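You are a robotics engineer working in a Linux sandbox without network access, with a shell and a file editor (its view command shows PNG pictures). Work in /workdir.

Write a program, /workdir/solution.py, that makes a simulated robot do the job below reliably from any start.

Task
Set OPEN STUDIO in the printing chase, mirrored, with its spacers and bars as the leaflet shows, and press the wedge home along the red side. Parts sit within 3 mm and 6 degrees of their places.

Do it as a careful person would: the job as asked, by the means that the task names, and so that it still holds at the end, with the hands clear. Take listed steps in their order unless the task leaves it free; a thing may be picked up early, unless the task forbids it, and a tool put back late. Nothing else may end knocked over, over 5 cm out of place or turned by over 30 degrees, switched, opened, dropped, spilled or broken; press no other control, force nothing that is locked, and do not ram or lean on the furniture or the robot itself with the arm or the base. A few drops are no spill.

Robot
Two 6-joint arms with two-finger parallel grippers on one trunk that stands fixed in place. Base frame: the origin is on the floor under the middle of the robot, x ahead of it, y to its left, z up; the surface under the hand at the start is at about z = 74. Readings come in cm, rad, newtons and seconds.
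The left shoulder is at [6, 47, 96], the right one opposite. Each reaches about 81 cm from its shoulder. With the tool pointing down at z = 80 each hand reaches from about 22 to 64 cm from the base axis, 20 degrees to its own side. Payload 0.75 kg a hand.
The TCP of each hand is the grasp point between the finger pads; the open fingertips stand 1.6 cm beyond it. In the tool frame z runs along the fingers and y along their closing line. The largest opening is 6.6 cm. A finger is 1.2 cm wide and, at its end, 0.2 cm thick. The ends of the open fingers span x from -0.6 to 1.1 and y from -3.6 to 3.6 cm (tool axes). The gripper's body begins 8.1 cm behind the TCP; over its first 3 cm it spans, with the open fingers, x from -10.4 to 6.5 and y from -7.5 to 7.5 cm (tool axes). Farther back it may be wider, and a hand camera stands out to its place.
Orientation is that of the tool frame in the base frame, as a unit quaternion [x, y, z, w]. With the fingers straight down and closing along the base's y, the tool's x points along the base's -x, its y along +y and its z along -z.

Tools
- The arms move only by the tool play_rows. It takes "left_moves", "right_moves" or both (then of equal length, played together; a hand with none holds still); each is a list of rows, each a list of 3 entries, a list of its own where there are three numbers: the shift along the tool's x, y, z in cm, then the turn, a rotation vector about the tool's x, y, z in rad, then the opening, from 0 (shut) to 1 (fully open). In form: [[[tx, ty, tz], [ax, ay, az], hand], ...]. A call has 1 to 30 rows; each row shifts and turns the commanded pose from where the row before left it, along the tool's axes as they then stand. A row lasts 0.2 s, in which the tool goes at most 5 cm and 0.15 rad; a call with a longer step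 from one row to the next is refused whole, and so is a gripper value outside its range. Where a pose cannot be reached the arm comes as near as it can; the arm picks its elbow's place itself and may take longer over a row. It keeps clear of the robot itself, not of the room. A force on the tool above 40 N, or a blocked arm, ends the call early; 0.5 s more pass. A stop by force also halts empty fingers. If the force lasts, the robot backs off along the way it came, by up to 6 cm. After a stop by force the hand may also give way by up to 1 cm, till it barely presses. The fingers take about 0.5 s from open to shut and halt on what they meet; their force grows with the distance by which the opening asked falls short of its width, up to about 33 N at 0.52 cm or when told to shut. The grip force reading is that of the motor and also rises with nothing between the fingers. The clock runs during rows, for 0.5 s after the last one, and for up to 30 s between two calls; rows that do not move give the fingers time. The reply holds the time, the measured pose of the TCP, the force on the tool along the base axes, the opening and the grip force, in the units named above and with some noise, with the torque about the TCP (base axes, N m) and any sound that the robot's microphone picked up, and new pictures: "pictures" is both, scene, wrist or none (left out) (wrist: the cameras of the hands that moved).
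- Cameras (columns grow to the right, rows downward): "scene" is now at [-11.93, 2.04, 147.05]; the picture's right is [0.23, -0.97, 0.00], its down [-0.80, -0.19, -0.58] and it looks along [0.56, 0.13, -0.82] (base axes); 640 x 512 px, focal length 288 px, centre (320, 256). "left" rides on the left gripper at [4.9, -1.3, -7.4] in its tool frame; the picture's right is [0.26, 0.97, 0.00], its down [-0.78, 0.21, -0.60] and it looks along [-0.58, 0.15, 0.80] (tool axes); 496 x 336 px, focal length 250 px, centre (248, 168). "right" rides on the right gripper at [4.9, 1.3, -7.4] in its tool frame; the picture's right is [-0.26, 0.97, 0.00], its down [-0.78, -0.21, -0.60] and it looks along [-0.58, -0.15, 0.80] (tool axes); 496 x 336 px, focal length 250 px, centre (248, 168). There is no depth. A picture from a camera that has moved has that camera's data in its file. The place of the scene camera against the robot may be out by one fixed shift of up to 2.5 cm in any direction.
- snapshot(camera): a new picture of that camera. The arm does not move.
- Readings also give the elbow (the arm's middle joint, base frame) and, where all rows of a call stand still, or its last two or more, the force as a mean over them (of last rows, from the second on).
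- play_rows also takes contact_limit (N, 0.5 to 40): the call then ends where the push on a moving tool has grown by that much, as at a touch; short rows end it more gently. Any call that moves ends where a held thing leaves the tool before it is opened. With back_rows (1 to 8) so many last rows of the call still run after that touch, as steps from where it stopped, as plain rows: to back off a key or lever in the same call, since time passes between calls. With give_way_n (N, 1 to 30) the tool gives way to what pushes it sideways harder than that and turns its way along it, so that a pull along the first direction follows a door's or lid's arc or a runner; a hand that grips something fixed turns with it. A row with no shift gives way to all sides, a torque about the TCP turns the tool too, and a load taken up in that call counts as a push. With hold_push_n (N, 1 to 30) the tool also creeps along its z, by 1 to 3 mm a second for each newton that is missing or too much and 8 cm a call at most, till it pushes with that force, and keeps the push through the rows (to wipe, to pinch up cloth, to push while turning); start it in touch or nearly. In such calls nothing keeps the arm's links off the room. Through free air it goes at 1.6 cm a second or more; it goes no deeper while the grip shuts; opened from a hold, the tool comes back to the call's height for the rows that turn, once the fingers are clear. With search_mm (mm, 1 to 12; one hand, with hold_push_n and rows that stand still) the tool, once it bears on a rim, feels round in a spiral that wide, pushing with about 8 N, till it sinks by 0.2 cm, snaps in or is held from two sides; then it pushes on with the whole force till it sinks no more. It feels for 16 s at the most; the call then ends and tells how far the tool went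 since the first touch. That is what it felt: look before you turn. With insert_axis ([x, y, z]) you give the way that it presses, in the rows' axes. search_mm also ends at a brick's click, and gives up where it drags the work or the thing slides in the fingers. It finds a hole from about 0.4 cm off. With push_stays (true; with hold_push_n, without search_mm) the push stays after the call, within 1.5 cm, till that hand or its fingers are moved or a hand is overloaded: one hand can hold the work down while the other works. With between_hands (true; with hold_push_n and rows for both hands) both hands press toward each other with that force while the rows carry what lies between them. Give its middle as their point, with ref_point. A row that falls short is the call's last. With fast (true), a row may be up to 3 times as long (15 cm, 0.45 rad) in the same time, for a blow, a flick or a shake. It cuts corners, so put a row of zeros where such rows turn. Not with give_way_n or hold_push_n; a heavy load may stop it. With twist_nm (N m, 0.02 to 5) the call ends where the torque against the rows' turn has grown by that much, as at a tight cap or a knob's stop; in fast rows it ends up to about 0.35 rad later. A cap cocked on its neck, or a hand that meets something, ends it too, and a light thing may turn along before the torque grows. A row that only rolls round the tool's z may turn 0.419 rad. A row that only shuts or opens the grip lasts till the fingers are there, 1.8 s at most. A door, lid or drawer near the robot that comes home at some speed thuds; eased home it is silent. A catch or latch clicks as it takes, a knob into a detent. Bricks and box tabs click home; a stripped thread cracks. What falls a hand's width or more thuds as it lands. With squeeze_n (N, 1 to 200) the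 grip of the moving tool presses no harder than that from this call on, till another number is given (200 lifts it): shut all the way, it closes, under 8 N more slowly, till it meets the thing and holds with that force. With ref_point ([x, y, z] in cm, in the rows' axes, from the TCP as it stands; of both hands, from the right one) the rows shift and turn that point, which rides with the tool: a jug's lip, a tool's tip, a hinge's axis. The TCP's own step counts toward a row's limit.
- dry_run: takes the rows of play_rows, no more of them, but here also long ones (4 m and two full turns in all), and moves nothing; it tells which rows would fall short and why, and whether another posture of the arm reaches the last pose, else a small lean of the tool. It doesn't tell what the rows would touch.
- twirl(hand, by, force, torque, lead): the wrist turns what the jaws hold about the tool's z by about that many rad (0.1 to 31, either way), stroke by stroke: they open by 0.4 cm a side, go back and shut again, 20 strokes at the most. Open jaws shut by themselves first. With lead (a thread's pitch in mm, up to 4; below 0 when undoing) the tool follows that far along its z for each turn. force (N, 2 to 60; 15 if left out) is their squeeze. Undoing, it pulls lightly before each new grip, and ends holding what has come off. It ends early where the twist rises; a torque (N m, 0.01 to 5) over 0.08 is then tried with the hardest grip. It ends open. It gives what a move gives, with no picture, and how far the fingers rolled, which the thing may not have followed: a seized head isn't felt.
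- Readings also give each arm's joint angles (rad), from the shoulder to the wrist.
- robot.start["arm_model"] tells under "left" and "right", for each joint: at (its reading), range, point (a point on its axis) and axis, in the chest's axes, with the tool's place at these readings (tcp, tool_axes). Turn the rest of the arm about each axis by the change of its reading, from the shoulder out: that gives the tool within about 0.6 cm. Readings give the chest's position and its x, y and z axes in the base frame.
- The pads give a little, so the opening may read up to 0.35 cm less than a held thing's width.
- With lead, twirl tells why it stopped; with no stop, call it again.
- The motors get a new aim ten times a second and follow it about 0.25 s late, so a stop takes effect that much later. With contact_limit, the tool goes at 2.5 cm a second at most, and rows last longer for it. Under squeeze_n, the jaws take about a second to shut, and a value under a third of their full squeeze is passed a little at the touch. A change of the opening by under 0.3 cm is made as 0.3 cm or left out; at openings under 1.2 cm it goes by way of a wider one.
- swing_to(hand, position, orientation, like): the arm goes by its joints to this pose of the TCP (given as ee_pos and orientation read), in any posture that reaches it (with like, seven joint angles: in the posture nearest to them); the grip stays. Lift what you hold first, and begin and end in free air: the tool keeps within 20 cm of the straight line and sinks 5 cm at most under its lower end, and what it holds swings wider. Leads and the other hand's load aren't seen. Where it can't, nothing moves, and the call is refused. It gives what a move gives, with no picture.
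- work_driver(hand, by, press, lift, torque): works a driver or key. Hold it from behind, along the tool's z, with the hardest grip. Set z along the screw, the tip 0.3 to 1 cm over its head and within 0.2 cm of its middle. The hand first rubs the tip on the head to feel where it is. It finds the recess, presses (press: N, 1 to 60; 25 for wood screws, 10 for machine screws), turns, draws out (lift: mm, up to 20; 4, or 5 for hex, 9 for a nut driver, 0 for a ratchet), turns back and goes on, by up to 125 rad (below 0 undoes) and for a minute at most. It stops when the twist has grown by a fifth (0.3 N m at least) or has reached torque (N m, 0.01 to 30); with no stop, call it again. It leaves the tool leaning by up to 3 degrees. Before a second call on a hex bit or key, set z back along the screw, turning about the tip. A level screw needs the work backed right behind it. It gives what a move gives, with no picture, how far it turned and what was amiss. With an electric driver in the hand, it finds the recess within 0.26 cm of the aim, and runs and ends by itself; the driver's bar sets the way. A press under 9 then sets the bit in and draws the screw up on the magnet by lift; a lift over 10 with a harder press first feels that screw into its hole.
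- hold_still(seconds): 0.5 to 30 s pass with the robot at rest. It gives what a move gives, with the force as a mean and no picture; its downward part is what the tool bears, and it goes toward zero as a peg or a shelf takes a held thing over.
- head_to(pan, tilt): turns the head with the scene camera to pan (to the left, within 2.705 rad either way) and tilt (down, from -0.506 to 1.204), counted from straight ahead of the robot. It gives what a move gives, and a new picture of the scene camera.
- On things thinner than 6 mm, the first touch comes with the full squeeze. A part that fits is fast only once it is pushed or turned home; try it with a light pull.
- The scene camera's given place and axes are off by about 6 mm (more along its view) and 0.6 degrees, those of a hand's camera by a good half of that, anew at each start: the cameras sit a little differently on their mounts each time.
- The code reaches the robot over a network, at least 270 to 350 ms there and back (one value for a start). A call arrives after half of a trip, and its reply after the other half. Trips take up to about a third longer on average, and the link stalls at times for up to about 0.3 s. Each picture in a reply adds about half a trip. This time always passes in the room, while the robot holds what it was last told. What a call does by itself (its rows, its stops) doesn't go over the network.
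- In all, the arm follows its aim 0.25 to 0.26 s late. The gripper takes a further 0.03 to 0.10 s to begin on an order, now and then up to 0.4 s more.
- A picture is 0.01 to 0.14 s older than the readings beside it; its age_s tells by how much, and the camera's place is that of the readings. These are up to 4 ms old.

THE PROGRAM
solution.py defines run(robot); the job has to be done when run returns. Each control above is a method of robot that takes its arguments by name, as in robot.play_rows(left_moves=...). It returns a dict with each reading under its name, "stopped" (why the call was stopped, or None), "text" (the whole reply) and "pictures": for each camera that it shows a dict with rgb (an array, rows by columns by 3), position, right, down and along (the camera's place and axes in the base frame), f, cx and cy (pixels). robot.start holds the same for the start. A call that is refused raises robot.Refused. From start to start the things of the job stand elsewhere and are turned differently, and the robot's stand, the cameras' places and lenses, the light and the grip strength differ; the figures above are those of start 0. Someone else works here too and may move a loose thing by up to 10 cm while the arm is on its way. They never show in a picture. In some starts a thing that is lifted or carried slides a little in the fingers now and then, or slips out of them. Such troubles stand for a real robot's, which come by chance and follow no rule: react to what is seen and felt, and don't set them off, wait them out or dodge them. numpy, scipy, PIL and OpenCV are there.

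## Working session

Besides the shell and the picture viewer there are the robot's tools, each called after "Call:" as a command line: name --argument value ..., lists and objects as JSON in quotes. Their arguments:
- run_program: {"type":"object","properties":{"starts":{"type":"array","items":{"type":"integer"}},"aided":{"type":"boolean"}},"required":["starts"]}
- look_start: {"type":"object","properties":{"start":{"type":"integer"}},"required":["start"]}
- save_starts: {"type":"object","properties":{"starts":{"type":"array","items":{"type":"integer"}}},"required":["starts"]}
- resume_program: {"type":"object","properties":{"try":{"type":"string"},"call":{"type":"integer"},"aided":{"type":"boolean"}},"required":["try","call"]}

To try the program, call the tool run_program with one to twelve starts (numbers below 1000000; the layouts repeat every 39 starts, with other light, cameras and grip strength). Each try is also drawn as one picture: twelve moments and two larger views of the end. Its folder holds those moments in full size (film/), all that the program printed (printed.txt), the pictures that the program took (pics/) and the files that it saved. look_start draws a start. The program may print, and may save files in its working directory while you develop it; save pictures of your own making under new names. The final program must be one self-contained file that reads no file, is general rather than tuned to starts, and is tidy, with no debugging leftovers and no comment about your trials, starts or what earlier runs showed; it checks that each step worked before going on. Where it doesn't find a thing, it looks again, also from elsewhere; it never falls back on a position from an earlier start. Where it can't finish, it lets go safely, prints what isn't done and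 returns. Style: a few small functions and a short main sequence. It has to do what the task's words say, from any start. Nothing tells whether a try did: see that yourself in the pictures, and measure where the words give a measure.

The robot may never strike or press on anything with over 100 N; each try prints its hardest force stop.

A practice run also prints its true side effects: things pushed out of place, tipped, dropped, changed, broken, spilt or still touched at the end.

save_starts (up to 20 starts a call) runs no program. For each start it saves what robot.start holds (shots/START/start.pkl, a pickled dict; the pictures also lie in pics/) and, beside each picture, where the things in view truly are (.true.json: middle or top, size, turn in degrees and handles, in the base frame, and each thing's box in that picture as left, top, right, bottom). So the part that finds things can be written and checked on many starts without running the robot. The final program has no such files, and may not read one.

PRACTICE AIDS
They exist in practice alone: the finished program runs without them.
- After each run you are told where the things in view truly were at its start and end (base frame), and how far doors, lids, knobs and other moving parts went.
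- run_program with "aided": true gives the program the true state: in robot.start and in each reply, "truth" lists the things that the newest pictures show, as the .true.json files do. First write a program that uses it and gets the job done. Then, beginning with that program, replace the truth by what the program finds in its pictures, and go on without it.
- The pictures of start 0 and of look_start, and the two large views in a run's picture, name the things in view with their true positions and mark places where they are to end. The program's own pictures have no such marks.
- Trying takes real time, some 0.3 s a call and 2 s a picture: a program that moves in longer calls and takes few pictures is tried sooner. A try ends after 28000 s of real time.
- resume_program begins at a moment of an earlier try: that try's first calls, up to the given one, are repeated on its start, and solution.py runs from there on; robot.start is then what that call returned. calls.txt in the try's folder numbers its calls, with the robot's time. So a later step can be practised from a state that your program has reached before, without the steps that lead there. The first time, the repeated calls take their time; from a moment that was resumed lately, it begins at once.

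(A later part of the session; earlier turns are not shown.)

```bash
cd /workdir && cat src/p8_work.py | tail -n +291
```

```text
    stations = top + np.outer((4, 1, 0), Z)
    path = shift(apply(inv(world.chase.pose), np.r_[stations, [top + way * (1 + 0.3 / norm(way))]]))
    facing = min((turn(Z, angle) for angle in rad([0, 90, 45, 135])),
                 key=lambda facing: plan_push(world, path, 0, facing, True, thing)[0])
    note("!drag", thing, thing.pose, way)
    hand, poses = reach_in(world, path, 0, facing=facing, steady=True, touched=thing)
    touch, end = shift(-0.4 * Z) @ poses
    hand.line(touch, stride=0.4, learn=False)
    hand.shove(end, down=2)
    hand.ease(0 * Z)
    thing.cramped = False
    world.reset(thing, shift(way) @ thing.pose, TUMBLED * (2, 2, 0.5, 0.5, 0.5, 1.5))
    withdraw(hand)


def misfit(world, thing, slot):
    """Shift and turn of a part from its slot, in the chase's frame."""
    twists = [twist_between(slot, inv(world.chase.pose) @ pose) for pose in thing.pose @ thing.shape.alike]
    return min(twists, key=lambda twist: norm(twist[3:]))


def sits(world, thing, slot):
    """Whether a part is on the chase's floor and near enough to its slot to be pushed home."""
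    limits = dict(bar=(0.45, 2.0, 0.3, 0.3, 0.04, 0.12), wedge=(0.45, 0.6, 0.9, 0.3, 0.05, 0.05),
                  I=(1.2, 1.15, 0.35, 0.2, 0.25, 0.3))
    off = np.abs(misfit(world, thing, slot)) / limits.get(thing.kind, (1.2, 0.8, 0.35, 0.2, 0.25, 0.3))
    return off.max() < (1 if thing is world.forme[-1] else 1.5) and thing.misses < 2


def check_part(hand, thing):
    """Rise from a part in the chase, and see from there and from the red side how it lies."""
    first = withdraw(hand)
    _, second = look(hand.world, thing.position, 11 + 1.3 * thing.shape.radius, (-0.8, 0, 1), [hand, hand.other])
    hand.world.examine(thing, first, second or first)


def push_bar(world, bar, slot):
    """Push a bar up against its row with the back of one finger, nearer to the end that lags."""
    off = misfit(world, bar, slot)
    x, home = -np.clip(100 * off[5], -3, 3), slot[1, 3] - bar.shape.half[1]
    start = home + off[1] + x * off[5] - 0.75
    stations = (start, 5), (start, 1.45), (start + 1.1, 1.35), (start + 0.6, 0.8), (home - 0.1, 0.85), (home - 1, 1)
    hand, poses = reach_in(world, shift([(x, y - 2, FLOOR + z) for y, z in stations]), 4.0)
    for pose in poses:
        hand.line(pose, stride=0.4, learn=False)
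    world.slide_chase(world.chase.pose, 0.2)
    world.lodge(bar, slot @ shift(0, -0.1, 0))
    withdraw(hand)
    note("!pushed", bar, misfit(world, bar, slot), bar.seen == world.count, true_misfit(bar.kind, slot))


def press_wedge(world, wedge, slot):
    """Press straight down on the wedge with the shut fingertips, harder and harder, till it snaps home."""
    off = misfit(world, wedge, slot)
    top = (RANDOM.uniform(-3, 3) * wedge.pressed, off[1], wedge.shape.half[2] + max(off[2], 0))
    hand, (touch,) = reach_in(world, slot @ shift(top + np.outer((4, 0.7, 0), Z)), 0, lean_cost=1)
    hand.line(touch, learn=False)
    wedge.pressed = True
    for force in range(6, 40, 4):
        pressed = hand.bear(touch, -force * Z)
        note("!press", force, inv(world.chase.pose) @ hand.pose @ inv(FROM_TIPS), hand.reply[hand.name + "_wrist_force"])
        if world.snapped or not pressed or norm((hand.pose - touch)[:3, 3] * (1, 0.5, 0.6)) > 0.5:
            break
    hand.ease(0 * Z)
    world.lodge(wedge, slot @ shift(0, -0.15, 0.05))
    check_part(hand, wedge)
    note("!pressed", misfit(world, wedge, slot), wedge.seen == world.count, true_misfit("wedge", slot))


# ---------------------------------------------------------------- setting the parts

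def seat_of(kind, slot):
    """Where in the chase a part is let go."""
    return slot @ shift(0, -FINGER_ROOM.get(kind, 0), 0)


def way_to_seat(world, hand, seat, lift):
    """Poses in the chase's frame that bring the held part down beside its seat, then up against its neighbours."""
    half, (x, y, _) = hand.held.shape.half, seat[:3, 3]
    if half[0] > 4:         # a long part goes in one end first
        end = shift(half[0] * hand.side, 0, -half[2])
        tilted, side = seat @ end @ turn(Y, 0.09 * hand.side) @ inv(end), hand.side * X
        return [shift(-0.3 * side + 2.7 * Z) @ tilted, shift(-0.3 * side + 0.5 * Z) @ tilted,
                shift((0.15 + PRESS) * side + 0.5 * Z) @ tilted, shift(0.2 * side + lift * Z) @ seat]
    outlines = [apply(inv(world.chase.pose) @ part.pose, part.shape.corners) for part in world.things if part.placed]
    edge = min([corners[:, 0].min() for corners in outlines if abs(corners[:, 1].mean() - y) < 1.2], default=INNER[0])
    bar = min([corners[:, 1].min() for corners in outlines if corners[:, 1].mean() > y + 1.2], default=INNER[1])
    left, near = np.clip(edge - half[0] - x, -1.5, 0) - 0.42, np.clip(bar - half[1] - y - 0.25, -0.9, -0.45)
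    steps = [(left, near, 2.7), (left, near, lift + 0.1), (PRESS, PRESS, lift)]
    if x - half[0] < 1 - INNER[0]:      # the last of a row meets its neighbour while still over the rim
        steps[1:] = (left, near, 1.65), (PRESS, near, 1.55), (PRESS, near, lift), (0, -0.1, lift)
    elif half[0] < 0.7:                 # a narrow letter would tip if it fell, so it is stood on the floor
        steps = [(left, -0.1, 2.7), (left, -0.1, 0.4), (0.15, 0, 0.25), (PRESS, 0, -PRESS)]
    return list(shift(steps) @ seat)


def line_up(world, move, seat, turned):
    """Hover over a seat and see how the held part sits in the fingers; gives the hand's poses from there on."""
    hand, thing = move.hand, move.hand.held
    for attempt in range(3):
        hover = world.chase.pose @ way_to_seat(world, hand, seat, 0)[0] @ turned @ inv(hand.grasp)
        if attempt and norm(twist_between(hand.pose, hover) * (1, 1, 1, 8, 8, 8)) < 0.8:
            break
        hand.make_way()
        hand.travel(hover)
        check_load(hand)
        if not (attempt or world.shown("chase")):
            see_chase(world)
    to_hand = turned @ inv(hand.grasp)
    seated = world.chase.pose @ seat @ to_hand
    lift = min(lift_needed(hand, thing, seated, move.width, gap) + more for gap, more in ((0.1, 0), (-0.05, 0.4)))
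    poses = world.chase.pose @ np.array(way_to_seat(world, hand, seat, min(lift, 1.5))) @ to_hand
    if lift >= NEVER or not hand.reaches(poses).all():
        raise Trouble(f"the {thing.kind} cannot be set with this grip")
    return poses


def seat_part(world, move, seat):
    """Take the held part to its seat, pack it against its neighbours and let go."""
    hand, thing = move.hand, move.hand.held
    poses = line_up(world, move, seat, inv(world.chase.pose @ seat) @ move.target)
    for pose in poses[:2]:
        hand.settle(pose)
    for pose in poses[2:]:
        hand.line(pose, stride=0.4, learn=False)
        note("pushed", inv(world.chase.pose) @ thing.pose, hand.reply[hand.name + "_wrist_force"])
    push = (poses[-1] - poses[-2])[:3, 3] * (1, 1, 0)
    hand.ease(-0.16 * push / norm(push) - 0.06 * Z)
    note("eased", inv(world.chase.pose) @ thing.pose, hand.reply[hand.name + "_wrist_force"])
    hand.release(0.5)
    world.slide_chase(world.chase.pose, 0.1)
    world.lodge(thing, seat @ shift(-0.1 * (thing.shape.radius < 4), -0.05, 0.05))
    check_part(hand, thing)


def fetch(world, kind, slot):
    """Take one step toward having a part of this kind in its slot."""
    seat = seat_of(kind, slot)
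    loose = [thing for thing in world.all(kind) if not thing.placed]
    if world.lacks(kind):
        traces = [thing for thing in (*loose, world.focus)
                  if thing and thing.kind == kind and not (thing.sure and thing in world.things)]
        return search(world, [kind], traces[0].position if traces else world.home[:3, 3])
    strays = [thing for thing in world.loose() if thing.sure and world.in_chase(thing)]
    if strays and (len(strays) > 1 or strays[0].kind != kind):
        return restage(world, *sorted(strays, key=lambda thing: thing.position @ (4, -1, -9)))    # last in, first out
    choices = [thing for thing in strays or loose if thing.sure]
    plan = plan_handover if kind == "wedge" and not choices[0].upright else plan_seating
    move, thing = min(((plan(world, thing, world.chase.pose @ seat), thing) for thing in choices),
                      key=lambda pair: pair[0].cost)
    if kind == "spacer" and not thing.gauged:
        return gauge(world, thing)
    if move.cost > (NEVER - 1 if thing.staged else 6):
        return restage(world, thing)
    move.hand.make_way()
    pick(move, thing)
    move.hand.rise(HOVER)
    if plan is plan_handover:
        move = hand_over(move, world.chase.pose @ seat)
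    world.snapped = False
    seat_part(world, move, seat)
    note("!set", thing, move.hand, move.cost, misfit(world, thing, slot), thing.seen == world.count, true_misfit(kind, slot))
    return world.forme.append(thing)


def check_row(world):
    """Count a part that does not sit in the row being set as loose again, and those after it too."""
    first = max([number + 1 for number, thing in enumerate(world.forme[:-1]) if thing.kind == "bar"], default=0)
    for number, (thing, (_, slot)) in enumerate(zip(world.forme, layout())):
        note("!earlier" if not sits(world, thing, slot) else "", thing, thing.misses, misfit(world, thing, slot))
        if number >= first and not sits(world, thing, slot):
            for later in world.forme[number:]:
                later.placed = later.gauged = False
            del world.forme[number:]
            return


def set_part(world, number):
    """Work on a part of the forme; True once it sits in its slot, a bar against its row, the wedge home."""
    checkpoint(world)
    if world.snapped and len(world.forme) == len(layout()):
        return True
    check_row(world)
    if len(world.forme) <= number:
        return fetch(world, *layout()[len(world.forme)])
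    thing, (kind, slot) = world.forme[number], layout()[number]
    if kind == "bar" and misfit(world, thing, slot)[1] < -0.33:
        return push_bar(world, thing, slot)
    return press_wedge(world, thing, slot) if kind == "wedge" else True


def withdraw_arms(world):
    """Put down whatever is still held and move both hands clear of the work."""
    recover(world)
    for hand in sorted(world.hands, key=lambda hand: not hand.out):
        hand.park()
    return True


# ---------------------------------------------------------------- the job

def fill_chase(world):
    """Find the things, bring the chase within easy reach and set the parts in the leaflet's order."""
    persist("find the things", 3, survey, world)
    persist("draw the chase nearer", 12, draw_chase, world)
    for number, (kind, _) in enumerate(layout()):
        persist(f"set the {kind}, part {number + 1} of {len(layout())}", 24, set_part, world, number)


def return_chase(world):
    """Push the chase back to its place, and see that the wedge has stayed home."""
    if world.home is not None:
        persist("push the chase back", 8, push_chase, world)
    if len(world.forme) == len(layout()):
        persist("keep the wedge home", 6, set_part, world, len(layout()) - 1)


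def clear_hands(world):
    persist("move the hands clear", 3, withdraw_arms, world)


def run(robot):
    world = World(robot)
    for work in (fill_chase, return_chase, clear_hands):
        try:
            work(world)
        except Exception as trouble:        # whatever has failed, the hands are still to be cleared
            note("!failed", traceback.format_exc())
            print(f"Not done: {trouble}.")
```

Call:
run_program --starts '[273,274,275,276,277,278,279,280,281,282,283,284]' --aided true

```text
start 273: the program ran to its end; ended at 1452 s after 639 calls; force stops 0; side effects: none; picture: runs/054_start273/film.png
truly, at the start (base frame, cm): printing chase middle [52.2, 4.0, 74.8], turned -90.0 degrees; metal spacer middle [46.2, -11.7, 75.6], turned 0.0 degrees; letter o block middle [55.9, 27.0, 76.0], turned -90.0 degrees; letter p block middle [39.8, 17.9, 75.2], turned 123.0 degrees; letter e block middle [55.9, 20.5, 76.0], turned -90.0 degrees; letter n block middle [43.5, 36.7, 75.6], turned 96.0 degrees; metal spacer middle [42.8, -19.7, 74.9], turned 58.0 degrees; spacing bar middle [58.4, -15.7, 75.6], turned -90.0 degrees; letter s block middle [36.4, 30.4, 75.2], turned -32.0 degrees; letter t block middle [66.3, 28.6, 75.2], turned 96.0 degrees; letter u block middle [48.5, 24.2, 76.0], turned -90.0 degrees; letter d block middle [53.8, 43.2, 75.2], turned 140.0 degrees; letter i block middle [55.9, 23.6, 76.0], turned -90.0 degrees; letter o block middle [48.5, 20.5, 76.0], turned -90.0 degrees; spacing bar middle [54.3, -15.7, 75.6], turned -90.0 degrees; locking wedge middle [50.3, -15.7, 76.1], turned -90.0 degrees
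truly, at the end (base frame, cm): printing chase middle [51.4, 3.8, 74.8], turned -90.0 degrees; metal spacer middle [55.5, -2.1, 75.2], turned 90.0 degrees; letter o block middle [50.3, 9.3, 75.6], turned 90.0 degrees; letter p block middle [55.4, 2.7, 75.6], turned -90.0 degrees; letter e block middle [55.4, 5.0, 75.6], turned -90.0 degrees; letter n block middle [55.4, 7.4, 75.6], turned -90.0 degrees; metal spacer middle [55.4, 9.8, 75.2], turned 90.0 degrees; spacing bar middle [47.8, 3.9, 75.2], turned -90.0 degrees; letter s block middle [50.3, -1.9, 75.6], turned 90.0 degrees; letter t block middle [50.3, 0.3, 75.6], turned -90.0 degrees; letter u block middle [50.3, 2.7, 75.6], turned -90.0 degrees; letter d block middle [50.3, 5.3, 75.6], turned -90.0 degrees; letter i block middle [50.3, 7.2, 75.6], turned -90.0 degrees; letter o block middle [55.4, 0.2, 75.6], turned -90.0 degrees; spacing bar middle [52.9, 3.8, 75.2], turned -90.0 degrees; locking wedge middle [46.2, 3.8, 75.8], turned -90.0 degrees
calls 640 pics 102 real 1910s cpu 123s clock 1452

start 274: the program ran to its end; ended at 1945 s after 818 calls; force stops 0; side effects: none; picture: runs/054_start274/film.png
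truly, at the start (base frame, cm): printing chase middle [52.2, 14.0, 74.8], turned -90.0 degrees; metal spacer middle [46.2, -1.7, 75.6], turned 0.0 degrees; letter o block middle [55.9, 37.0, 76.0], turned -90.0 degrees; letter p block middle [50.6, 25.5, 76.0], turned 92.0 degrees; letter e block middle [66.7, 41.9, 75.2], turned 27.0 degrees; letter n block middle [43.7, 51.7, 75.2], turned -68.0 degrees; metal spacer middle [41.0, -13.1, 74.8], turned -35.0 degrees; spacing bar middle [58.4, -5.7, 75.6], turned -90.0 degrees; letter s block middle [33.1, 30.4, 75.2], turned -123.0 degrees; letter t block middle [55.9, 26.8, 76.0], turned -90.0 degrees; letter u block middle [42.7, 29.6, 75.2], turned -23.0 degrees; letter d block middle [55.9, 45.4, 76.0], turned -90.0 degrees; letter i block middle [55.9, 33.6, 76.0], turned -90.0 degrees; letter o block middle [48.5, 30.5, 76.0], turned -90.0 degrees; spacing bar middle [54.3, -5.7, 75.6], turned -90.0 degrees; locking wedge middle [45.0, -7.3, 75.5], turned -179.0 degrees
truly, at the end (base frame, cm): printing chase middle [51.8, 15.1, 74.8], turned -90.0 degrees; metal spacer middle [55.9, 9.1, 75.2], turned -90.0 degrees; letter o block middle [50.7, 20.5, 75.6], turned 90.0 degrees; letter p block middle [55.9, 14.0, 75.6], turned -90.0 degrees; letter e block middle [55.9, 16.2, 75.6], turned -90.0 degrees; letter n block middle [55.9, 18.7, 75.6], turned 90.0 degrees; metal spacer middle [55.8, 21.0, 75.2], turned 90.0 degrees; spacing bar middle [48.2, 15.0, 75.2], turned 90.0 degrees; letter s block middle [50.8, 9.3, 75.6], turned 90.0 degrees; letter t block middle [50.8, 11.6, 75.6], turned -90.0 degrees; letter u block middle [50.8, 14.0, 75.6], turned -90.0 degrees; letter d block middle [50.8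, 16.5, 75.6], turned -90.0 degrees; letter i block middle [50.8, 18.5, 75.6], turned 90.0 degrees; letter o block middle [55.9, 11.4, 75.6], turned 90.0 degrees; spacing bar middle [53.3, 15.0, 75.2], turned -90.0 degrees; locking wedge middle [46.7, 15.0, 75.8], turned -90.0 degrees
 510 !earlier I#11 2 [-0.1  -0.9   0.05  0.    0.   -0.  ]
 610 !trouble the bar is not where it was 
 634 !earlier bar#18 0 [-0.51 -0.98  0.07  0.    0.   -0.05]
 640 !trouble no room for the fingers beside the bar 
calls 819 pics 135 real 2559s cpu 244s clock 1944

start 275: the program ran to its end; ended at 1721 s after 757 calls; force stops 0; side effects: none; picture: runs/054_start275/film.png
truly, at the start (base frame, cm): printing chase middle [52.2, 4.0, 74.8], turned -90.0 degrees; metal spacer middle [46.2, -11.7, 75.6], turned 0.0 degrees; letter o block middle [55.9, 27.0, 76.0], turned -90.0 degrees; letter p block middle [37.0, 15.8, 75.2], turned 28.0 degrees; letter e block middle [66.2, 31.1, 75.2], turned 36.0 degrees; letter n block middle [35.1, 39.7, 75.2], turned -86.0 degrees; metal spacer middle [40.3, -22.6, 74.8], turned 0.0 degrees; spacing bar middle [58.4, -15.7, 75.6], turned -90.0 degrees; letter s block middle [32.9, 23.1, 75.2], turned -141.0 degrees; letter t block middle [55.9, 16.8, 76.0], turned -90.0 degrees; letter u block middle [48.5, 24.2, 76.0], turned -90.0 degrees; letter d block middle [54.9, 41.7, 75.2], turned 147.0 degrees; letter i block middle [61.3, 31.2, 75.6], turned -102.0 degrees; letter o block middle [50.5, 19.7, 76.0], turned 171.0 degrees; spacing bar middle [54.1, -25.5, 75.5], turned 89.0 degrees; locking wedge middle [50.3, -15.7, 76.1], turned -90.0 degrees
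truly, at the end (base frame, cm): printing chase middle [51.7, 4.4, 74.8], turned -90.0 degrees; metal spacer middle [55.7, -1.6, 75.2], turned 90.0 degrees; letter o block middle [55.7, 0.7, 75.6], turned -90.0 degrees; letter p block middle [55.7, 3.2, 75.6], turned -90.0 degrees; letter e block middle [55.7, 5.5, 75.6], turned -90.0 degrees; letter n block middle [55.7, 7.9, 75.6], turned 90.0 degrees; metal spacer middle [55.7, 10.3, 75.2], turned -90.0 degrees; spacing bar middle [48.1, 4.4, 75.2], turned -90.0 degrees; letter s block middle [50.6, -1.4, 75.6], turned 90.0 degrees; letter t block middle [50.6, 0.9, 75.6], turned -90.0 degrees; letter u block middle [50.6, 3.3, 75.6], turned -90.0 degrees; letter d block middle [50.6, 5.8, 75.6], turned -90.0 degrees; letter i block middle [50.6, 7.8, 75.6], turned 90.0 degrees; letter o block middle [50.6, 9.8, 75.6], turned -90.0 degrees; spacing bar middle [53.2, 4.3, 75.2], turned 90.0 degrees; locking wedge middle [46.5, 4.4, 75.8], turned -90.0 degrees
  93 !trouble the spacer is not where it was 
 276 !trouble no room for the fingers beside the spacer 
 333 !earlier spacer#16 0 [-0.24 -0.34  0.74 -0.02  0.26  0.  ]
calls 758 pics 127 real 2228s cpu 175s clock 1721

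start 276: the program ran to its end; ended at 1821 s after 839 calls; force stops 0; side effects: none; picture: runs/054_start276/film.png
truly, at the start (base frame, cm): printing chase middle [52.2, -6.0, 74.8], turned -90.0 degrees; metal spacer middle [42.2, -22.9, 74.9], turned -157.0 degrees; letter o block middle [67.0, 21.1, 75.2], turned -150.0 degrees; letter p block middle [48.5, 6.9, 76.0], turned -90.0 degrees; letter e block middle [55.9, 16.3, 76.0], turned 57.0 degrees; letter n block middle [35.1, 22.7, 75.2], turned -59.0 degrees; metal spacer middle [45.7, -26.9, 75.6], turned -98.0 degrees; spacing bar middle [58.4, -25.7, 75.6], turned -90.0 degrees; letter s block middle [33.8, 13.2, 75.2], turned 13.0 degrees; letter t block middle [55.9, 6.8, 76.0], turned -90.0 degrees; letter u block middle [48.5, 14.2, 76.0], turned -90.0 degrees; letter d block middle [38.6, 31.7, 75.2], turned -148.0 degrees; letter i block middle [61.5, 22.5, 75.2], turned 45.0 degrees; letter o block middle [48.5, 10.5, 76.0], turned -90.0 degrees; spacing bar middle [54.3, -25.7, 75.6], turned -90.0 degrees; locking wedge middle [50.3, -25.7, 76.1], turned -90.0 degrees
truly, at the end (base frame, cm): printing chase middle [51.5, -6.3, 74.8], turned -90.0 degrees; metal spacer middle [55.6, -0.4, 75.2], turned 90.0 degrees; letter o block middle [50.5, -0.9, 75.6], turned 90.0 degrees; letter p block middle [55.6, -7.5, 75.6], turned -90.0 degrees; letter e block middle [55.6, -5.2, 75.6], turned -90.0 degrees; letter n block middle [55.6, -2.8, 75.6], turned 90.0 degrees; metal spacer middle [55.6, -12.3, 75.2], turned 90.0 degrees; spacing bar middle [47.9, -6.3, 75.2], turned -90.0 degrees; letter s block middle [50.5, -12.1, 75.6], turned 90.0 degrees; letter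 t block middle [50.5, -9.8, 75.6], turned -90.0 degrees; letter u block middle [50.5, -7.4, 75.6], turned -90.0 degrees; letter d block middle [50.5, -4.9, 75.6], turned -90.0 degrees; letter i block middle [50.5, -2.9, 75.6], turned 90.0 degrees; letter o block middle [55.6, -10.0, 75.6], turned -90.0 degrees; spacing bar middle [53.0, -6.4, 75.2], turned 90.0 degrees; locking wedge middle [46.4, -6.3, 75.8], turned 90.0 degrees
 656 !trouble the right hand has met something 
calls 840 pics 131 real 2305s cpu 148s clock 1821

start 277: the program ran to its end; ended at 1459 s after 609 calls; force stops 0; side effects: none; picture: runs/054_start277/film.png
truly, at the start (base frame, cm): printing chase middle [52.2, 4.1, 74.8], turned -88.0 degrees; metal spacer middle [46.2, -11.7, 75.6], turned 0.0 degrees; letter o block middle [55.9, 27.0, 76.0], turned -90.0 degrees; letter p block middle [39.2, 18.0, 75.2], turned -73.0 degrees; letter e block middle [65.9, 30.3, 75.2], turned 17.0 degrees; letter n block middle [34.2, 36.9, 75.2], turned -30.0 degrees; metal spacer middle [43.9, -20.6, 75.4], turned -149.0 degrees; spacing bar middle [58.4, -15.7, 75.6], turned -90.0 degrees; letter s block middle [48.5, 31.7, 76.0], turned -90.0 degrees; letter t block middle [55.9, 16.9, 76.0], turned -90.0 degrees; letter u block middle [45.3, 22.3, 76.0], turned 37.0 degrees; letter d block middle [55.1, 36.7, 76.0], turned 159.0 degrees; letter i block middle [50.5, 17.3, 76.0], turned 174.0 degrees; letter o block middle [43.6, 28.6, 75.6], turned -90.0 degrees; spacing bar middle [54.3, -15.7, 75.6], turned -90.0 degrees; locking wedge middle [50.0, -19.7, 75.5], turned 88.0 degrees
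truly, at the end (base frame, cm): printing chase middle [51.5, 4.4, 74.8], turned -88.0 degrees; metal spacer middle [55.4, 10.5, 75.2], turned 92.0 degrees; letter o block middle [50.3, 9.9, 75.6], turned 92.0 degrees; letter p block middle [55.6, 3.4, 75.6], turned -88.0 degrees; letter e block middle [55.6, 5.7, 75.6], turned -88.0 degrees; letter n block middle [55.5, 8.1, 75.6], turned 92.0 degrees; metal spacer middle [55.7, -1.4, 75.2], turned 92.0 degrees; spacing bar middle [47.9, 4.4, 75.2], turned -88.0 degrees; letter s block middle [50.6, -1.3, 75.6], turned 92.0 degrees; letter t block middle [50.6, 1.0, 75.6], turned -88.0 degrees; letter u block middle [50.5, 3.4, 75.6], turned -88.0 degrees; letter d block middle [50.4, 5.9, 75.6], turned -88.0 degrees; letter i block middle [50.4, 7.9, 75.6], turned 92.0 degrees; letter o block middle [55.7, 0.9, 75.6], turned 92.0 degrees; spacing bar middle [53.0, 4.5, 75.2], turned -88.0 degrees; locking wedge middle [46.4, 4.3, 75.8], turned -88.0 degrees
calls 610 pics 112 real 1979s cpu 153s clock 1459

start 278: the program ran to its end; ended at 1538 s after 686 calls; force stops 0; side effects: none; picture: runs/054_start278/film.png
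truly, at the start (base frame, cm): printing chase middle [52.2, 4.0, 74.8], turned -90.0 degrees; metal spacer middle [45.7, -9.4, 75.6], turned 95.0 degrees; letter o block middle [67.1, 32.9, 75.2], turned 34.0 degrees; letter p block middle [40.4, 18.5, 75.2], turned 119.0 degrees; letter e block middle [55.9, 20.5, 76.0], turned -90.0 degrees; letter n block middle [40.3, 40.3, 75.2], turned 89.0 degrees; metal spacer middle [45.3, -23.6, 75.6], turned 18.0 degrees; spacing bar middle [65.4, -22.7, 75.3], turned -26.0 degrees; letter s block middle [33.9, 19.0, 75.2], turned -61.0 degrees; letter t block middle [55.9, 16.8, 76.0], turned -90.0 degrees; letter u block middle [48.5, 24.2, 76.0], turned -90.0 degrees; letter d block middle [55.1, 38.2, 75.7], turned 58.0 degrees; letter i block middle [55.9, 26.3, 76.0], turned -54.0 degrees; letter o block middle [48.5, 20.5, 76.0], turned -90.0 degrees; spacing bar middle [54.3, -15.7, 75.6], turned -90.0 degrees; locking wedge middle [50.3, -15.7, 76.1], turned -90.0 degrees
truly, at the end (base frame, cm): printing chase middle [51.8, 3.8, 74.8], turned -90.0 degrees; metal spacer middle [55.8, 9.7, 75.2], turned -90.0 degrees; letter o block middle [50.7, 9.2, 75.6], turned -90.0 degrees; letter p block middle [55.8, 2.7, 75.6], turned -90.0 degrees; letter e block middle [55.8, 4.9, 75.6], turned -90.0 degrees; letter n block middle [55.8, 7.4, 75.6], turned -90.0 degrees; metal spacer middle [55.9, -2.2, 75.2], turned -90.0 degrees; spacing bar middle [48.2, 3.8, 75.2], turned 90.0 degrees; letter s block middle [50.8, -2.0, 75.6], turned 90.0 degrees; letter t block middle [50.8, 0.3, 75.6], turned -90.0 degrees; letter u block middle [50.7, 2.7, 75.6], turned -90.0 degrees; letter d block middle [50.7, 5.2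, 75.6], turned -90.0 degrees; letter i block middle [50.7, 7.2, 75.6], turned -90.0 degrees; letter o block middle [55.9, 0.1, 75.6], turned -90.0 degrees; spacing bar middle [53.3, 3.7, 75.2], turned -90.0 degrees; locking wedge middle [46.6, 3.8, 75.8], turned -90.0 degrees
 365 !trouble the left hand has met something 
 633 !resync [ 0.    0.01  0.02  0.   -0.01 -0.  ]
calls 687 pics 107 real 1991s cpu 127s clock 1538

start 279: the program ran to its end; ended at 1576 s after 707 calls; force stops 0; side effects: none; picture: runs/054_start279/film.png
truly, at the start (base frame, cm): printing chase middle [52.3, -1.0, 74.8], turned -88.0 degrees; metal spacer middle [46.2, -16.7, 75.6], turned 0.0 degrees; letter o block middle [66.9, 26.1, 75.2], turned 10.0 degrees; letter p block middle [38.7, -0.2, 75.2], turned 128.0 degrees; letter e block middle [58.4, 16.2, 76.0], turned 17.0 degrees; letter n block middle [45.7, 38.8, 75.2], turned -55.0 degrees; metal spacer middle [42.9, -28.7, 75.2], turned 82.0 degrees; spacing bar middle [58.4, -20.7, 75.6], turned -90.0 degrees; letter s block middle [38.9, 15.1, 75.2], turned -29.0 degrees; letter t block middle [55.9, 11.8, 76.0], turned -90.0 degrees; letter u block middle [48.5, 19.2, 76.0], turned -90.0 degrees; letter d block middle [52.2, 35.8, 75.2], turned -23.0 degrees; letter i block middle [61.6, 23.4, 75.2], turned 35.0 degrees; letter o block middle [48.5, 15.5, 76.0], turned -90.0 degrees; spacing bar middle [54.3, -20.7, 75.6], turned -90.0 degrees; locking wedge middle [50.3, -20.7, 76.1], turned -90.0 degrees
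truly, at the end (base frame, cm): printing chase middle [51.8, -0.4, 74.8], turned -88.0 degrees; metal spacer middle [55.6, 5.6, 75.2], turned 92.0 degrees; letter o block middle [50.6, 4.9, 75.6], turned -88.0 degrees; letter p block middle [55.8, -1.4, 75.6], turned -88.0 degrees; letter e block middle [55.8, 0.9, 75.6], turned -88.0 degrees; letter n block middle [55.7, 3.3, 75.6], turned 92.0 degrees; metal spacer middle [56.0, -6.3, 75.2], turned 92.0 degrees; spacing bar middle [48.2, -0.5, 75.2], turned -88.0 degrees; letter s block middle [50.9, -6.2, 75.6], turned 92.0 degrees; letter t block middle [50.8, -4.0, 75.6], turned -88.0 degrees; letter u block middle [50.7, -1.6, 75.6], turned -88.0 degrees; letter d block middle [50.7, 1.0, 75.6], turned -88.0 degrees; letter i block middle [50.6, 2.9, 75.6], turned 92.0 degrees; letter o block middle [55.9, -3.9, 75.6], turned -88.0 degrees; spacing bar middle [53.3, -0.4, 75.2], turned -88.0 degrees; locking wedge middle [46.6, -0.6, 75.8], turned 92.0 degrees
calls 708 pics 115 real 2017s cpu 135s clock 1576

start 280: the program ran to its end; ended at 1894 s after 761 calls; force stops 0; side effects: none; picture: runs/054_start280/film.png
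truly, at the start (base frame, cm): printing chase middle [52.3, 10.0, 74.8], turned -88.0 degrees; metal spacer middle [46.2, -6.7, 75.6], turned 0.0 degrees; letter o block middle [65.8, 35.5, 75.2], turned 5.0 degrees; letter p block middle [38.1, 14.5, 75.2], turned -47.0 degrees; letter e block middle [55.9, 25.5, 76.0], turned -90.0 degrees; letter n block middle [44.4, 45.9, 75.2], turned 53.0 degrees; metal spacer middle [46.6, -17.9, 75.6], turned -97.0 degrees; spacing bar middle [58.4, -10.7, 75.6], turned -90.0 degrees; letter s block middle [48.5, 36.7, 76.0], turned -90.0 degrees; letter t block middle [55.9, 21.9, 76.0], turned -90.0 degrees; letter u block middle [42.7, 28.3, 75.6], turned -120.0 degrees; letter d block middle [35.3, 39.1, 75.2], turned 120.0 degrees; letter i block middle [52.5, 29.5, 76.0], turned 179.0 degrees; letter o block middle [48.5, 25.5, 76.0], turned -90.0 degrees; spacing bar middle [60.2, -20.3, 74.8], turned 1.0 degrees; locking wedge middle [50.3, -10.7, 76.1], turned -90.0 degrees
truly, at the end (base frame, cm): printing chase middle [51.7, 11.3, 74.8], turned -88.0 degrees; metal spacer middle [56.0, 5.5, 75.2], turned 92.0 degrees; letter o block middle [50.4, 16.7, 75.6], turned -88.0 degrees; letter p block middle [55.8, 10.4, 75.6], turned -88.0 degrees; letter e block middle [55.7, 12.6, 75.6], turned -88.0 degrees; letter n block middle [55.6, 15.1, 75.6], turned -88.0 degrees; metal spacer middle [55.5, 17.4, 75.2], turned 92.0 degrees; spacing bar middle [53.2, 11.4, 75.2], turned -88.0 degrees; letter s block middle [50.9, 5.6, 75.6], turned 92.0 degrees; letter t block middle [50.8, 7.8, 75.6], turned -88.0 degrees; letter u block middle [50.7, 10.2, 75.6], turned -88.0 degrees; letter d block middle [50.6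, 12.8, 75.6], turned -88.0 degrees; letter i block middle [50.5, 14.7, 75.6], turned 92.0 degrees; letter o block middle [55.9, 7.8, 75.6], turned 92.0 degrees; spacing bar middle [48.1, 11.2, 75.2], turned 92.0 degrees; locking wedge middle [46.5, 11.2, 75.8], turned -88.0 degrees
 495 !trouble the U is not where it was 
calls 762 pics 147 real 2228s cpu 163s clock 1894

start 281: the program ran to its end; ended at 3600 s after 1655 calls; force stops 2, the hardest at 40 N; side effects: none; picture: runs/054_start281/film.png
truly, at the start (base frame, cm): printing chase middle [42.1, -6.0, 74.8], turned -93.0 degrees; metal spacer middle [35.4, -19.3, 75.6], turned 74.0 degrees; letter o block middle [45.9, 17.0, 76.0], turned -90.0 degrees; letter p block middle [31.4, 6.6, 75.2], turned 149.0 degrees; letter e block middle [45.5, 9.1, 76.0], turned 163.0 degrees; letter n block middle [33.6, 27.7, 75.6], turned -128.0 degrees; metal spacer middle [29.7, -22.8, 74.8], turned -135.0 degrees; spacing bar middle [48.4, -25.7, 75.6], turned -90.0 degrees; letter s block middle [38.5, 21.7, 76.0], turned -90.0 degrees; letter t block middle [56.6, 20.1, 75.2], turned 117.0 degrees; letter u block middle [38.5, 10.9, 76.0], turned -63.0 degrees; letter d block middle [41.5, 33.9, 75.2], turned 104.0 degrees; letter i block middle [45.9, 13.6, 76.0], turned -90.0 degrees; letter o block middle [22.0, 14.2, 75.2], turned 160.0 degrees; spacing bar middle [44.3, -25.7, 75.6], turned -90.0 degrees; locking wedge middle [40.3, -25.7, 76.1], turned -90.0 degrees
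truly, at the end (base frame, cm): printing chase middle [43.9, -5.7, 74.8], turned -92.0 degrees; metal spacer middle [47.1, -11.8, 75.2], turned -92.0 degrees; letter o block middle [47.2, -9.5, 75.6], turned 88.0 degrees; letter p block middle [47.4, -6.9, 75.6], turned -91.0 degrees; letter e block middle [47.4, -4.6, 75.6], turned -91.0 degrees; letter n block middle [47.4, -2.2, 75.6], turned -91.0 degrees; metal spacer middle [47.4, 0.1, 75.2], turned -92.0 degrees; spacing bar middle [48.4, -25.7, 75.6], turned -90.0 degrees; letter s block middle [42.0, -10.8, 75.6], turned 85.0 degrees; letter t block middle [24.4, -7.0, 75.2], turned 2.0 degrees; letter u block middle [38.5, 10.9, 76.0], turned -63.0 degrees; letter d block middle [41.5, 33.9, 75.2], turned 104.0 degrees; letter i block middle [45.9, 13.6, 76.0], turned -90.0 degrees; letter o block middle [22.0, 14.2, 75.2], turned 160.0 degrees; spacing bar middle [44.7, -5.7, 75.2], turned 89.0 degrees; locking wedge middle [40.3, -25.7, 76.1], turned -90.0 degrees
  79 !trouble the right hand has met something 
 280 !trouble the left hand has met something 
 299 !trouble the O does not sit in the fingers as it should 
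 580 !trouble the E does not sit in the fingers as it should 
 876 !earlier spacer#19 0 [-0.13 -0.5   0.86 -0.    0.15 -0.  ]
 946 !trouble the bar does not sit in the fingers as it should 
1011 !earlier bar#16 0 [ 1.3  -1.38  0.67  0.02 -0.1   0.01]
1161 !trouble the T does not sit in the fingers as it should 
1336 !earlier T#9 0 [-1.07 -0.85  0.05  0.   -0.    0.01]
1554 !failed Traceback (most recent call last):
  File "solution.py", line 2339, in run
    work(world)
    ~~
Not done: could not set the T, part 9 of 15 (the T does not sit in the fingers as it should).
1575 !cut short stopped in row 4 (right hand): the arm was blocked (hand on something outside); the commanded 
1579 !resync [ 0.01 -0.02 -0.    0.02  0.    0.  ]
1593 !cut short stopped in row 4 (right hand): the force on the tool passed its limit at 40 N (the readings ar
1597 !resync [-0.   -0.02 -0.    0.04 -0.01 -0.02]
1613 !resync [ 0.01 -0.02 -0.    0.02 -0.01 -0.01]
1630 !resync [ 0.01 -0.03 -0.01  0.01 -0.01  0.  ]
calls 1656 pics 329 real 4688s cpu 322s clock 3600

start 282: the program ran to its end; ended at 1736 s after 734 calls; force stops 0; side effects: none; picture: runs/054_start282/film.png
truly, at the start (base frame, cm): printing chase middle [57.2, 4.0, 74.8], turned -90.0 degrees; metal spacer middle [51.2, -11.7, 75.6], turned 0.0 degrees; letter o block middle [60.9, 27.0, 76.0], turned -90.0 degrees; letter p block middle [45.5, 14.7, 75.2], turned 101.0 degrees; letter e block middle [71.9, 31.3, 75.2], turned -29.0 degrees; letter n block middle [63.2, 38.8, 75.6], turned 5.0 degrees; metal spacer middle [47.6, -18.1, 74.9], turned 17.0 degrees; spacing bar middle [63.4, -15.7, 75.6], turned -90.0 degrees; letter s block middle [43.6, 26.2, 75.2], turned 15.0 degrees; letter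 t block middle [58.8, 17.5, 76.0], turned 75.0 degrees; letter u block middle [47.1, 20.7, 75.2], turned -176.0 degrees; letter d block middle [58.3, 40.2, 75.2], turned -179.0 degrees; letter i block middle [58.2, 22.4, 76.0], turned -153.0 degrees; letter o block middle [53.5, 20.5, 76.0], turned -90.0 degrees; spacing bar middle [59.3, -15.7, 75.6], turned -90.0 degrees; locking wedge middle [44.6, -18.5, 74.7], turned 87.0 degrees
truly, at the end (base frame, cm): printing chase middle [56.6, 4.0, 74.8], turned -90.0 degrees; metal spacer middle [60.6, -1.9, 75.2], turned 90.0 degrees; letter o block middle [55.6, 9.5, 75.6], turned 90.0 degrees; letter p block middle [60.6, 2.9, 75.6], turned -90.0 degrees; letter e block middle [60.6, 5.2, 75.6], turned -90.0 degrees; letter n block middle [60.6, 7.6, 75.6], turned -90.0 degrees; metal spacer middle [60.7, 10.0, 75.2], turned 90.0 degrees; spacing bar middle [53.0, 4.1, 75.2], turned -90.0 degrees; letter s block middle [55.5, -1.7, 75.6], turned 90.0 degrees; letter t block middle [55.5, 0.6, 75.6], turned -90.0 degrees; letter u block middle [55.5, 3.0, 75.6], turned -90.0 degrees; letter d block middle [55.5, 5.5, 75.6], turned -90.0 degrees; letter i block middle [55.5, 7.5, 75.6], turned 90.0 degrees; letter o block middle [60.6, 0.4, 75.6], turned -90.0 degrees; spacing bar middle [58.1, 4.0, 75.2], turned -90.0 degrees; locking wedge middle [51.4, 4.1, 75.8], turned -90.0 degrees
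 413 !trouble the U is not where it was 
 483 !trouble the I does not sit in the fingers as it should 
 507 !trouble the left hand has met something 
 636 !trouble the wedge lies otherwise than it seemed 
calls 735 pics 125 real 2231s cpu 154s clock 1735

start 283: the program ran to its end; ended at 1778 s after 742 calls; force stops 0; side effects: none; picture: runs/054_start283/film.png
truly, at the start (base frame, cm): printing chase middle [52.2, 13.8, 74.8], turned -89.0 degrees; metal spacer middle [45.9, 1.4, 75.6], turned -19.0 degrees; letter o block middle [65.5, 38.6, 75.2], turned -111.0 degrees; letter p block middle [38.4, 23.5, 75.2], turned -75.0 degrees; letter e block middle [55.9, 30.5, 76.0], turned -90.0 degrees; letter n block middle [39.9, 54.5, 75.2], turned 52.0 degrees; metal spacer middle [45.0, -13.3, 75.6], turned -56.0 degrees; spacing bar middle [58.4, -5.7, 75.6], turned -90.0 degrees; letter s block middle [34.8, 33.9, 75.2], turned 174.0 degrees; letter t block middle [55.9, 26.8, 76.0], turned -90.0 degrees; letter u block middle [48.5, 34.2, 76.0], turned -90.0 degrees; letter d block middle [33.5, 45.2, 75.2], turned -14.0 degrees; letter i block middle [57.8, 35.9, 76.0], turned 80.0 degrees; letter o block middle [48.5, 30.5, 76.0], turned -90.0 degrees; spacing bar middle [54.3, -5.7, 75.6], turned -90.0 degrees; locking wedge middle [50.3, -5.7, 76.1], turned -90.0 degrees
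truly, at the end (base frame, cm): printing chase middle [51.5, 13.4, 74.8], turned -90.0 degrees; metal spacer middle [55.6, 7.4, 75.2], turned -90.0 degrees; letter o block middle [50.4, 18.8, 75.6], turned 90.0 degrees; letter p block middle [55.5, 12.3, 75.6], turned -90.0 degrees; letter e block middle [55.5, 14.5, 75.6], turned -90.0 degrees; letter n block middle [55.5, 17.0, 75.6], turned -90.0 degrees; metal spacer middle [55.5, 19.3, 75.2], turned 90.0 degrees; spacing bar middle [47.9, 13.3, 75.2], turned 90.0 degrees; letter s block middle [50.5, 7.6, 75.6], turned -90.0 degrees; letter t block middle [50.4, 9.9, 75.6], turned -90.0 degrees; letter u block middle [50.4, 12.3, 75.6], turned -90.0 degrees; letter d block middle [50.4, 14.8, 75.6], turned -90.0 degrees; letter i block middle [50.4, 16.8, 75.6], turned -90.0 degrees; letter o block middle [55.5, 9.7, 75.6], turned 90.0 degrees; spacing bar middle [53.0, 13.4, 75.2], turned -90.0 degrees; locking wedge middle [46.3, 13.3, 75.8], turned -90.0 degrees
 142 !cut short stopped in row 4 (left hand): the held thing left the tool; the commanded pose is now the meas
 142 !trouble the left arm was stopped: stopped in row 4 (left hand): the held thing left the tool; the comman
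 142 !dropped spacer#20 (47.33,1.09,79.58 y160.2 t3.9)
 144 !resync [-0.   -0.02 -0.   -0.   -0.    0.01]
 650 !cut short stopped in row 4 (right hand): the held thing left the tool; the commanded pose is now the mea
 650 !trouble the right arm was stopped: stopped in row 4 (right hand): the held thing left the tool; the comm
 650 !dropped wedge#19 (51.71,-6.22,79.76 y89.4 t1.0)
 652 !resync [ 0.   -0.03 -0.01 -0.02 -0.    0.01]
calls 743 pics 124 real 2232s cpu 156s clock 1777

start 284: the program ran to its end; ended at 1571 s after 665 calls; force stops 0; side effects: none; picture: runs/054_start284/film.png
truly, at the start (base frame, cm): printing chase middle [57.2, 4.0, 74.8], turned -90.0 degrees; metal spacer middle [50.1, -7.5, 75.6], turned -83.0 degrees; letter o block middle [60.9, 27.0, 76.0], turned -90.0 degrees; letter p block middle [42.7, 17.0, 75.2], turned 11.0 degrees; letter e block middle [60.9, 20.5, 76.0], turned -90.0 degrees; letter n block middle [63.5, 44.4, 75.2], turned -44.0 degrees; metal spacer middle [48.1, -15.0, 75.3], turned 46.0 degrees; spacing bar middle [63.4, -15.7, 75.6], turned -90.0 degrees; letter s block middle [44.5, 26.2, 75.2], turned -105.0 degrees; letter t block middle [71.1, 30.9, 75.2], turned -51.0 degrees; letter u block middle [47.8, 20.0, 75.5], turned -74.0 degrees; letter d block middle [45.2, 41.4, 75.2], turned -93.0 degrees; letter i block middle [60.9, 23.6, 76.0], turned -90.0 degrees; letter o block middle [53.5, 20.5, 76.0], turned -90.0 degrees; spacing bar middle [59.3, -15.7, 75.6], turned -90.0 degrees; locking wedge middle [55.3, -15.7, 76.1], turned -90.0 degrees
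truly, at the end (base frame, cm): printing chase middle [56.6, 4.0, 74.8], turned -90.0 degrees; metal spacer middle [60.7, -1.9, 75.2], turned -90.0 degrees; letter o block middle [55.6, 9.5, 75.6], turned 90.0 degrees; letter p block middle [60.7, 2.9, 75.6], turned -90.0 degrees; letter e block middle [60.7, 5.2, 75.6], turned -90.0 degrees; letter n block middle [60.7, 7.6, 75.6], turned 90.0 degrees; metal spacer middle [60.7, 10.0, 75.2], turned 90.0 degrees; spacing bar middle [53.1, 4.1, 75.2], turned -90.0 degrees; letter s block middle [55.6, -1.7, 75.6], turned 90.0 degrees; letter t block middle [55.6, 0.6, 75.6], turned -90.0 degrees; letter u block middle [55.6, 3.0, 75.6], turned -90.0 degrees; letter d block middle [55.6, 5.5, 75.6], turned -90.0 degrees; letter i block middle [55.6, 7.5, 75.6], turned -90.0 degrees; letter o block middle [60.7, 0.4, 75.6], turned -90.0 degrees; spacing bar middle [58.2, 4.0, 75.2], turned -90.0 degrees; locking wedge middle [51.5, 4.0, 75.8], turned -90.0 degrees
 186 !trouble the N is not where it was 
calls 666 pics 112 real 2015s cpu 137s clock 1571
```

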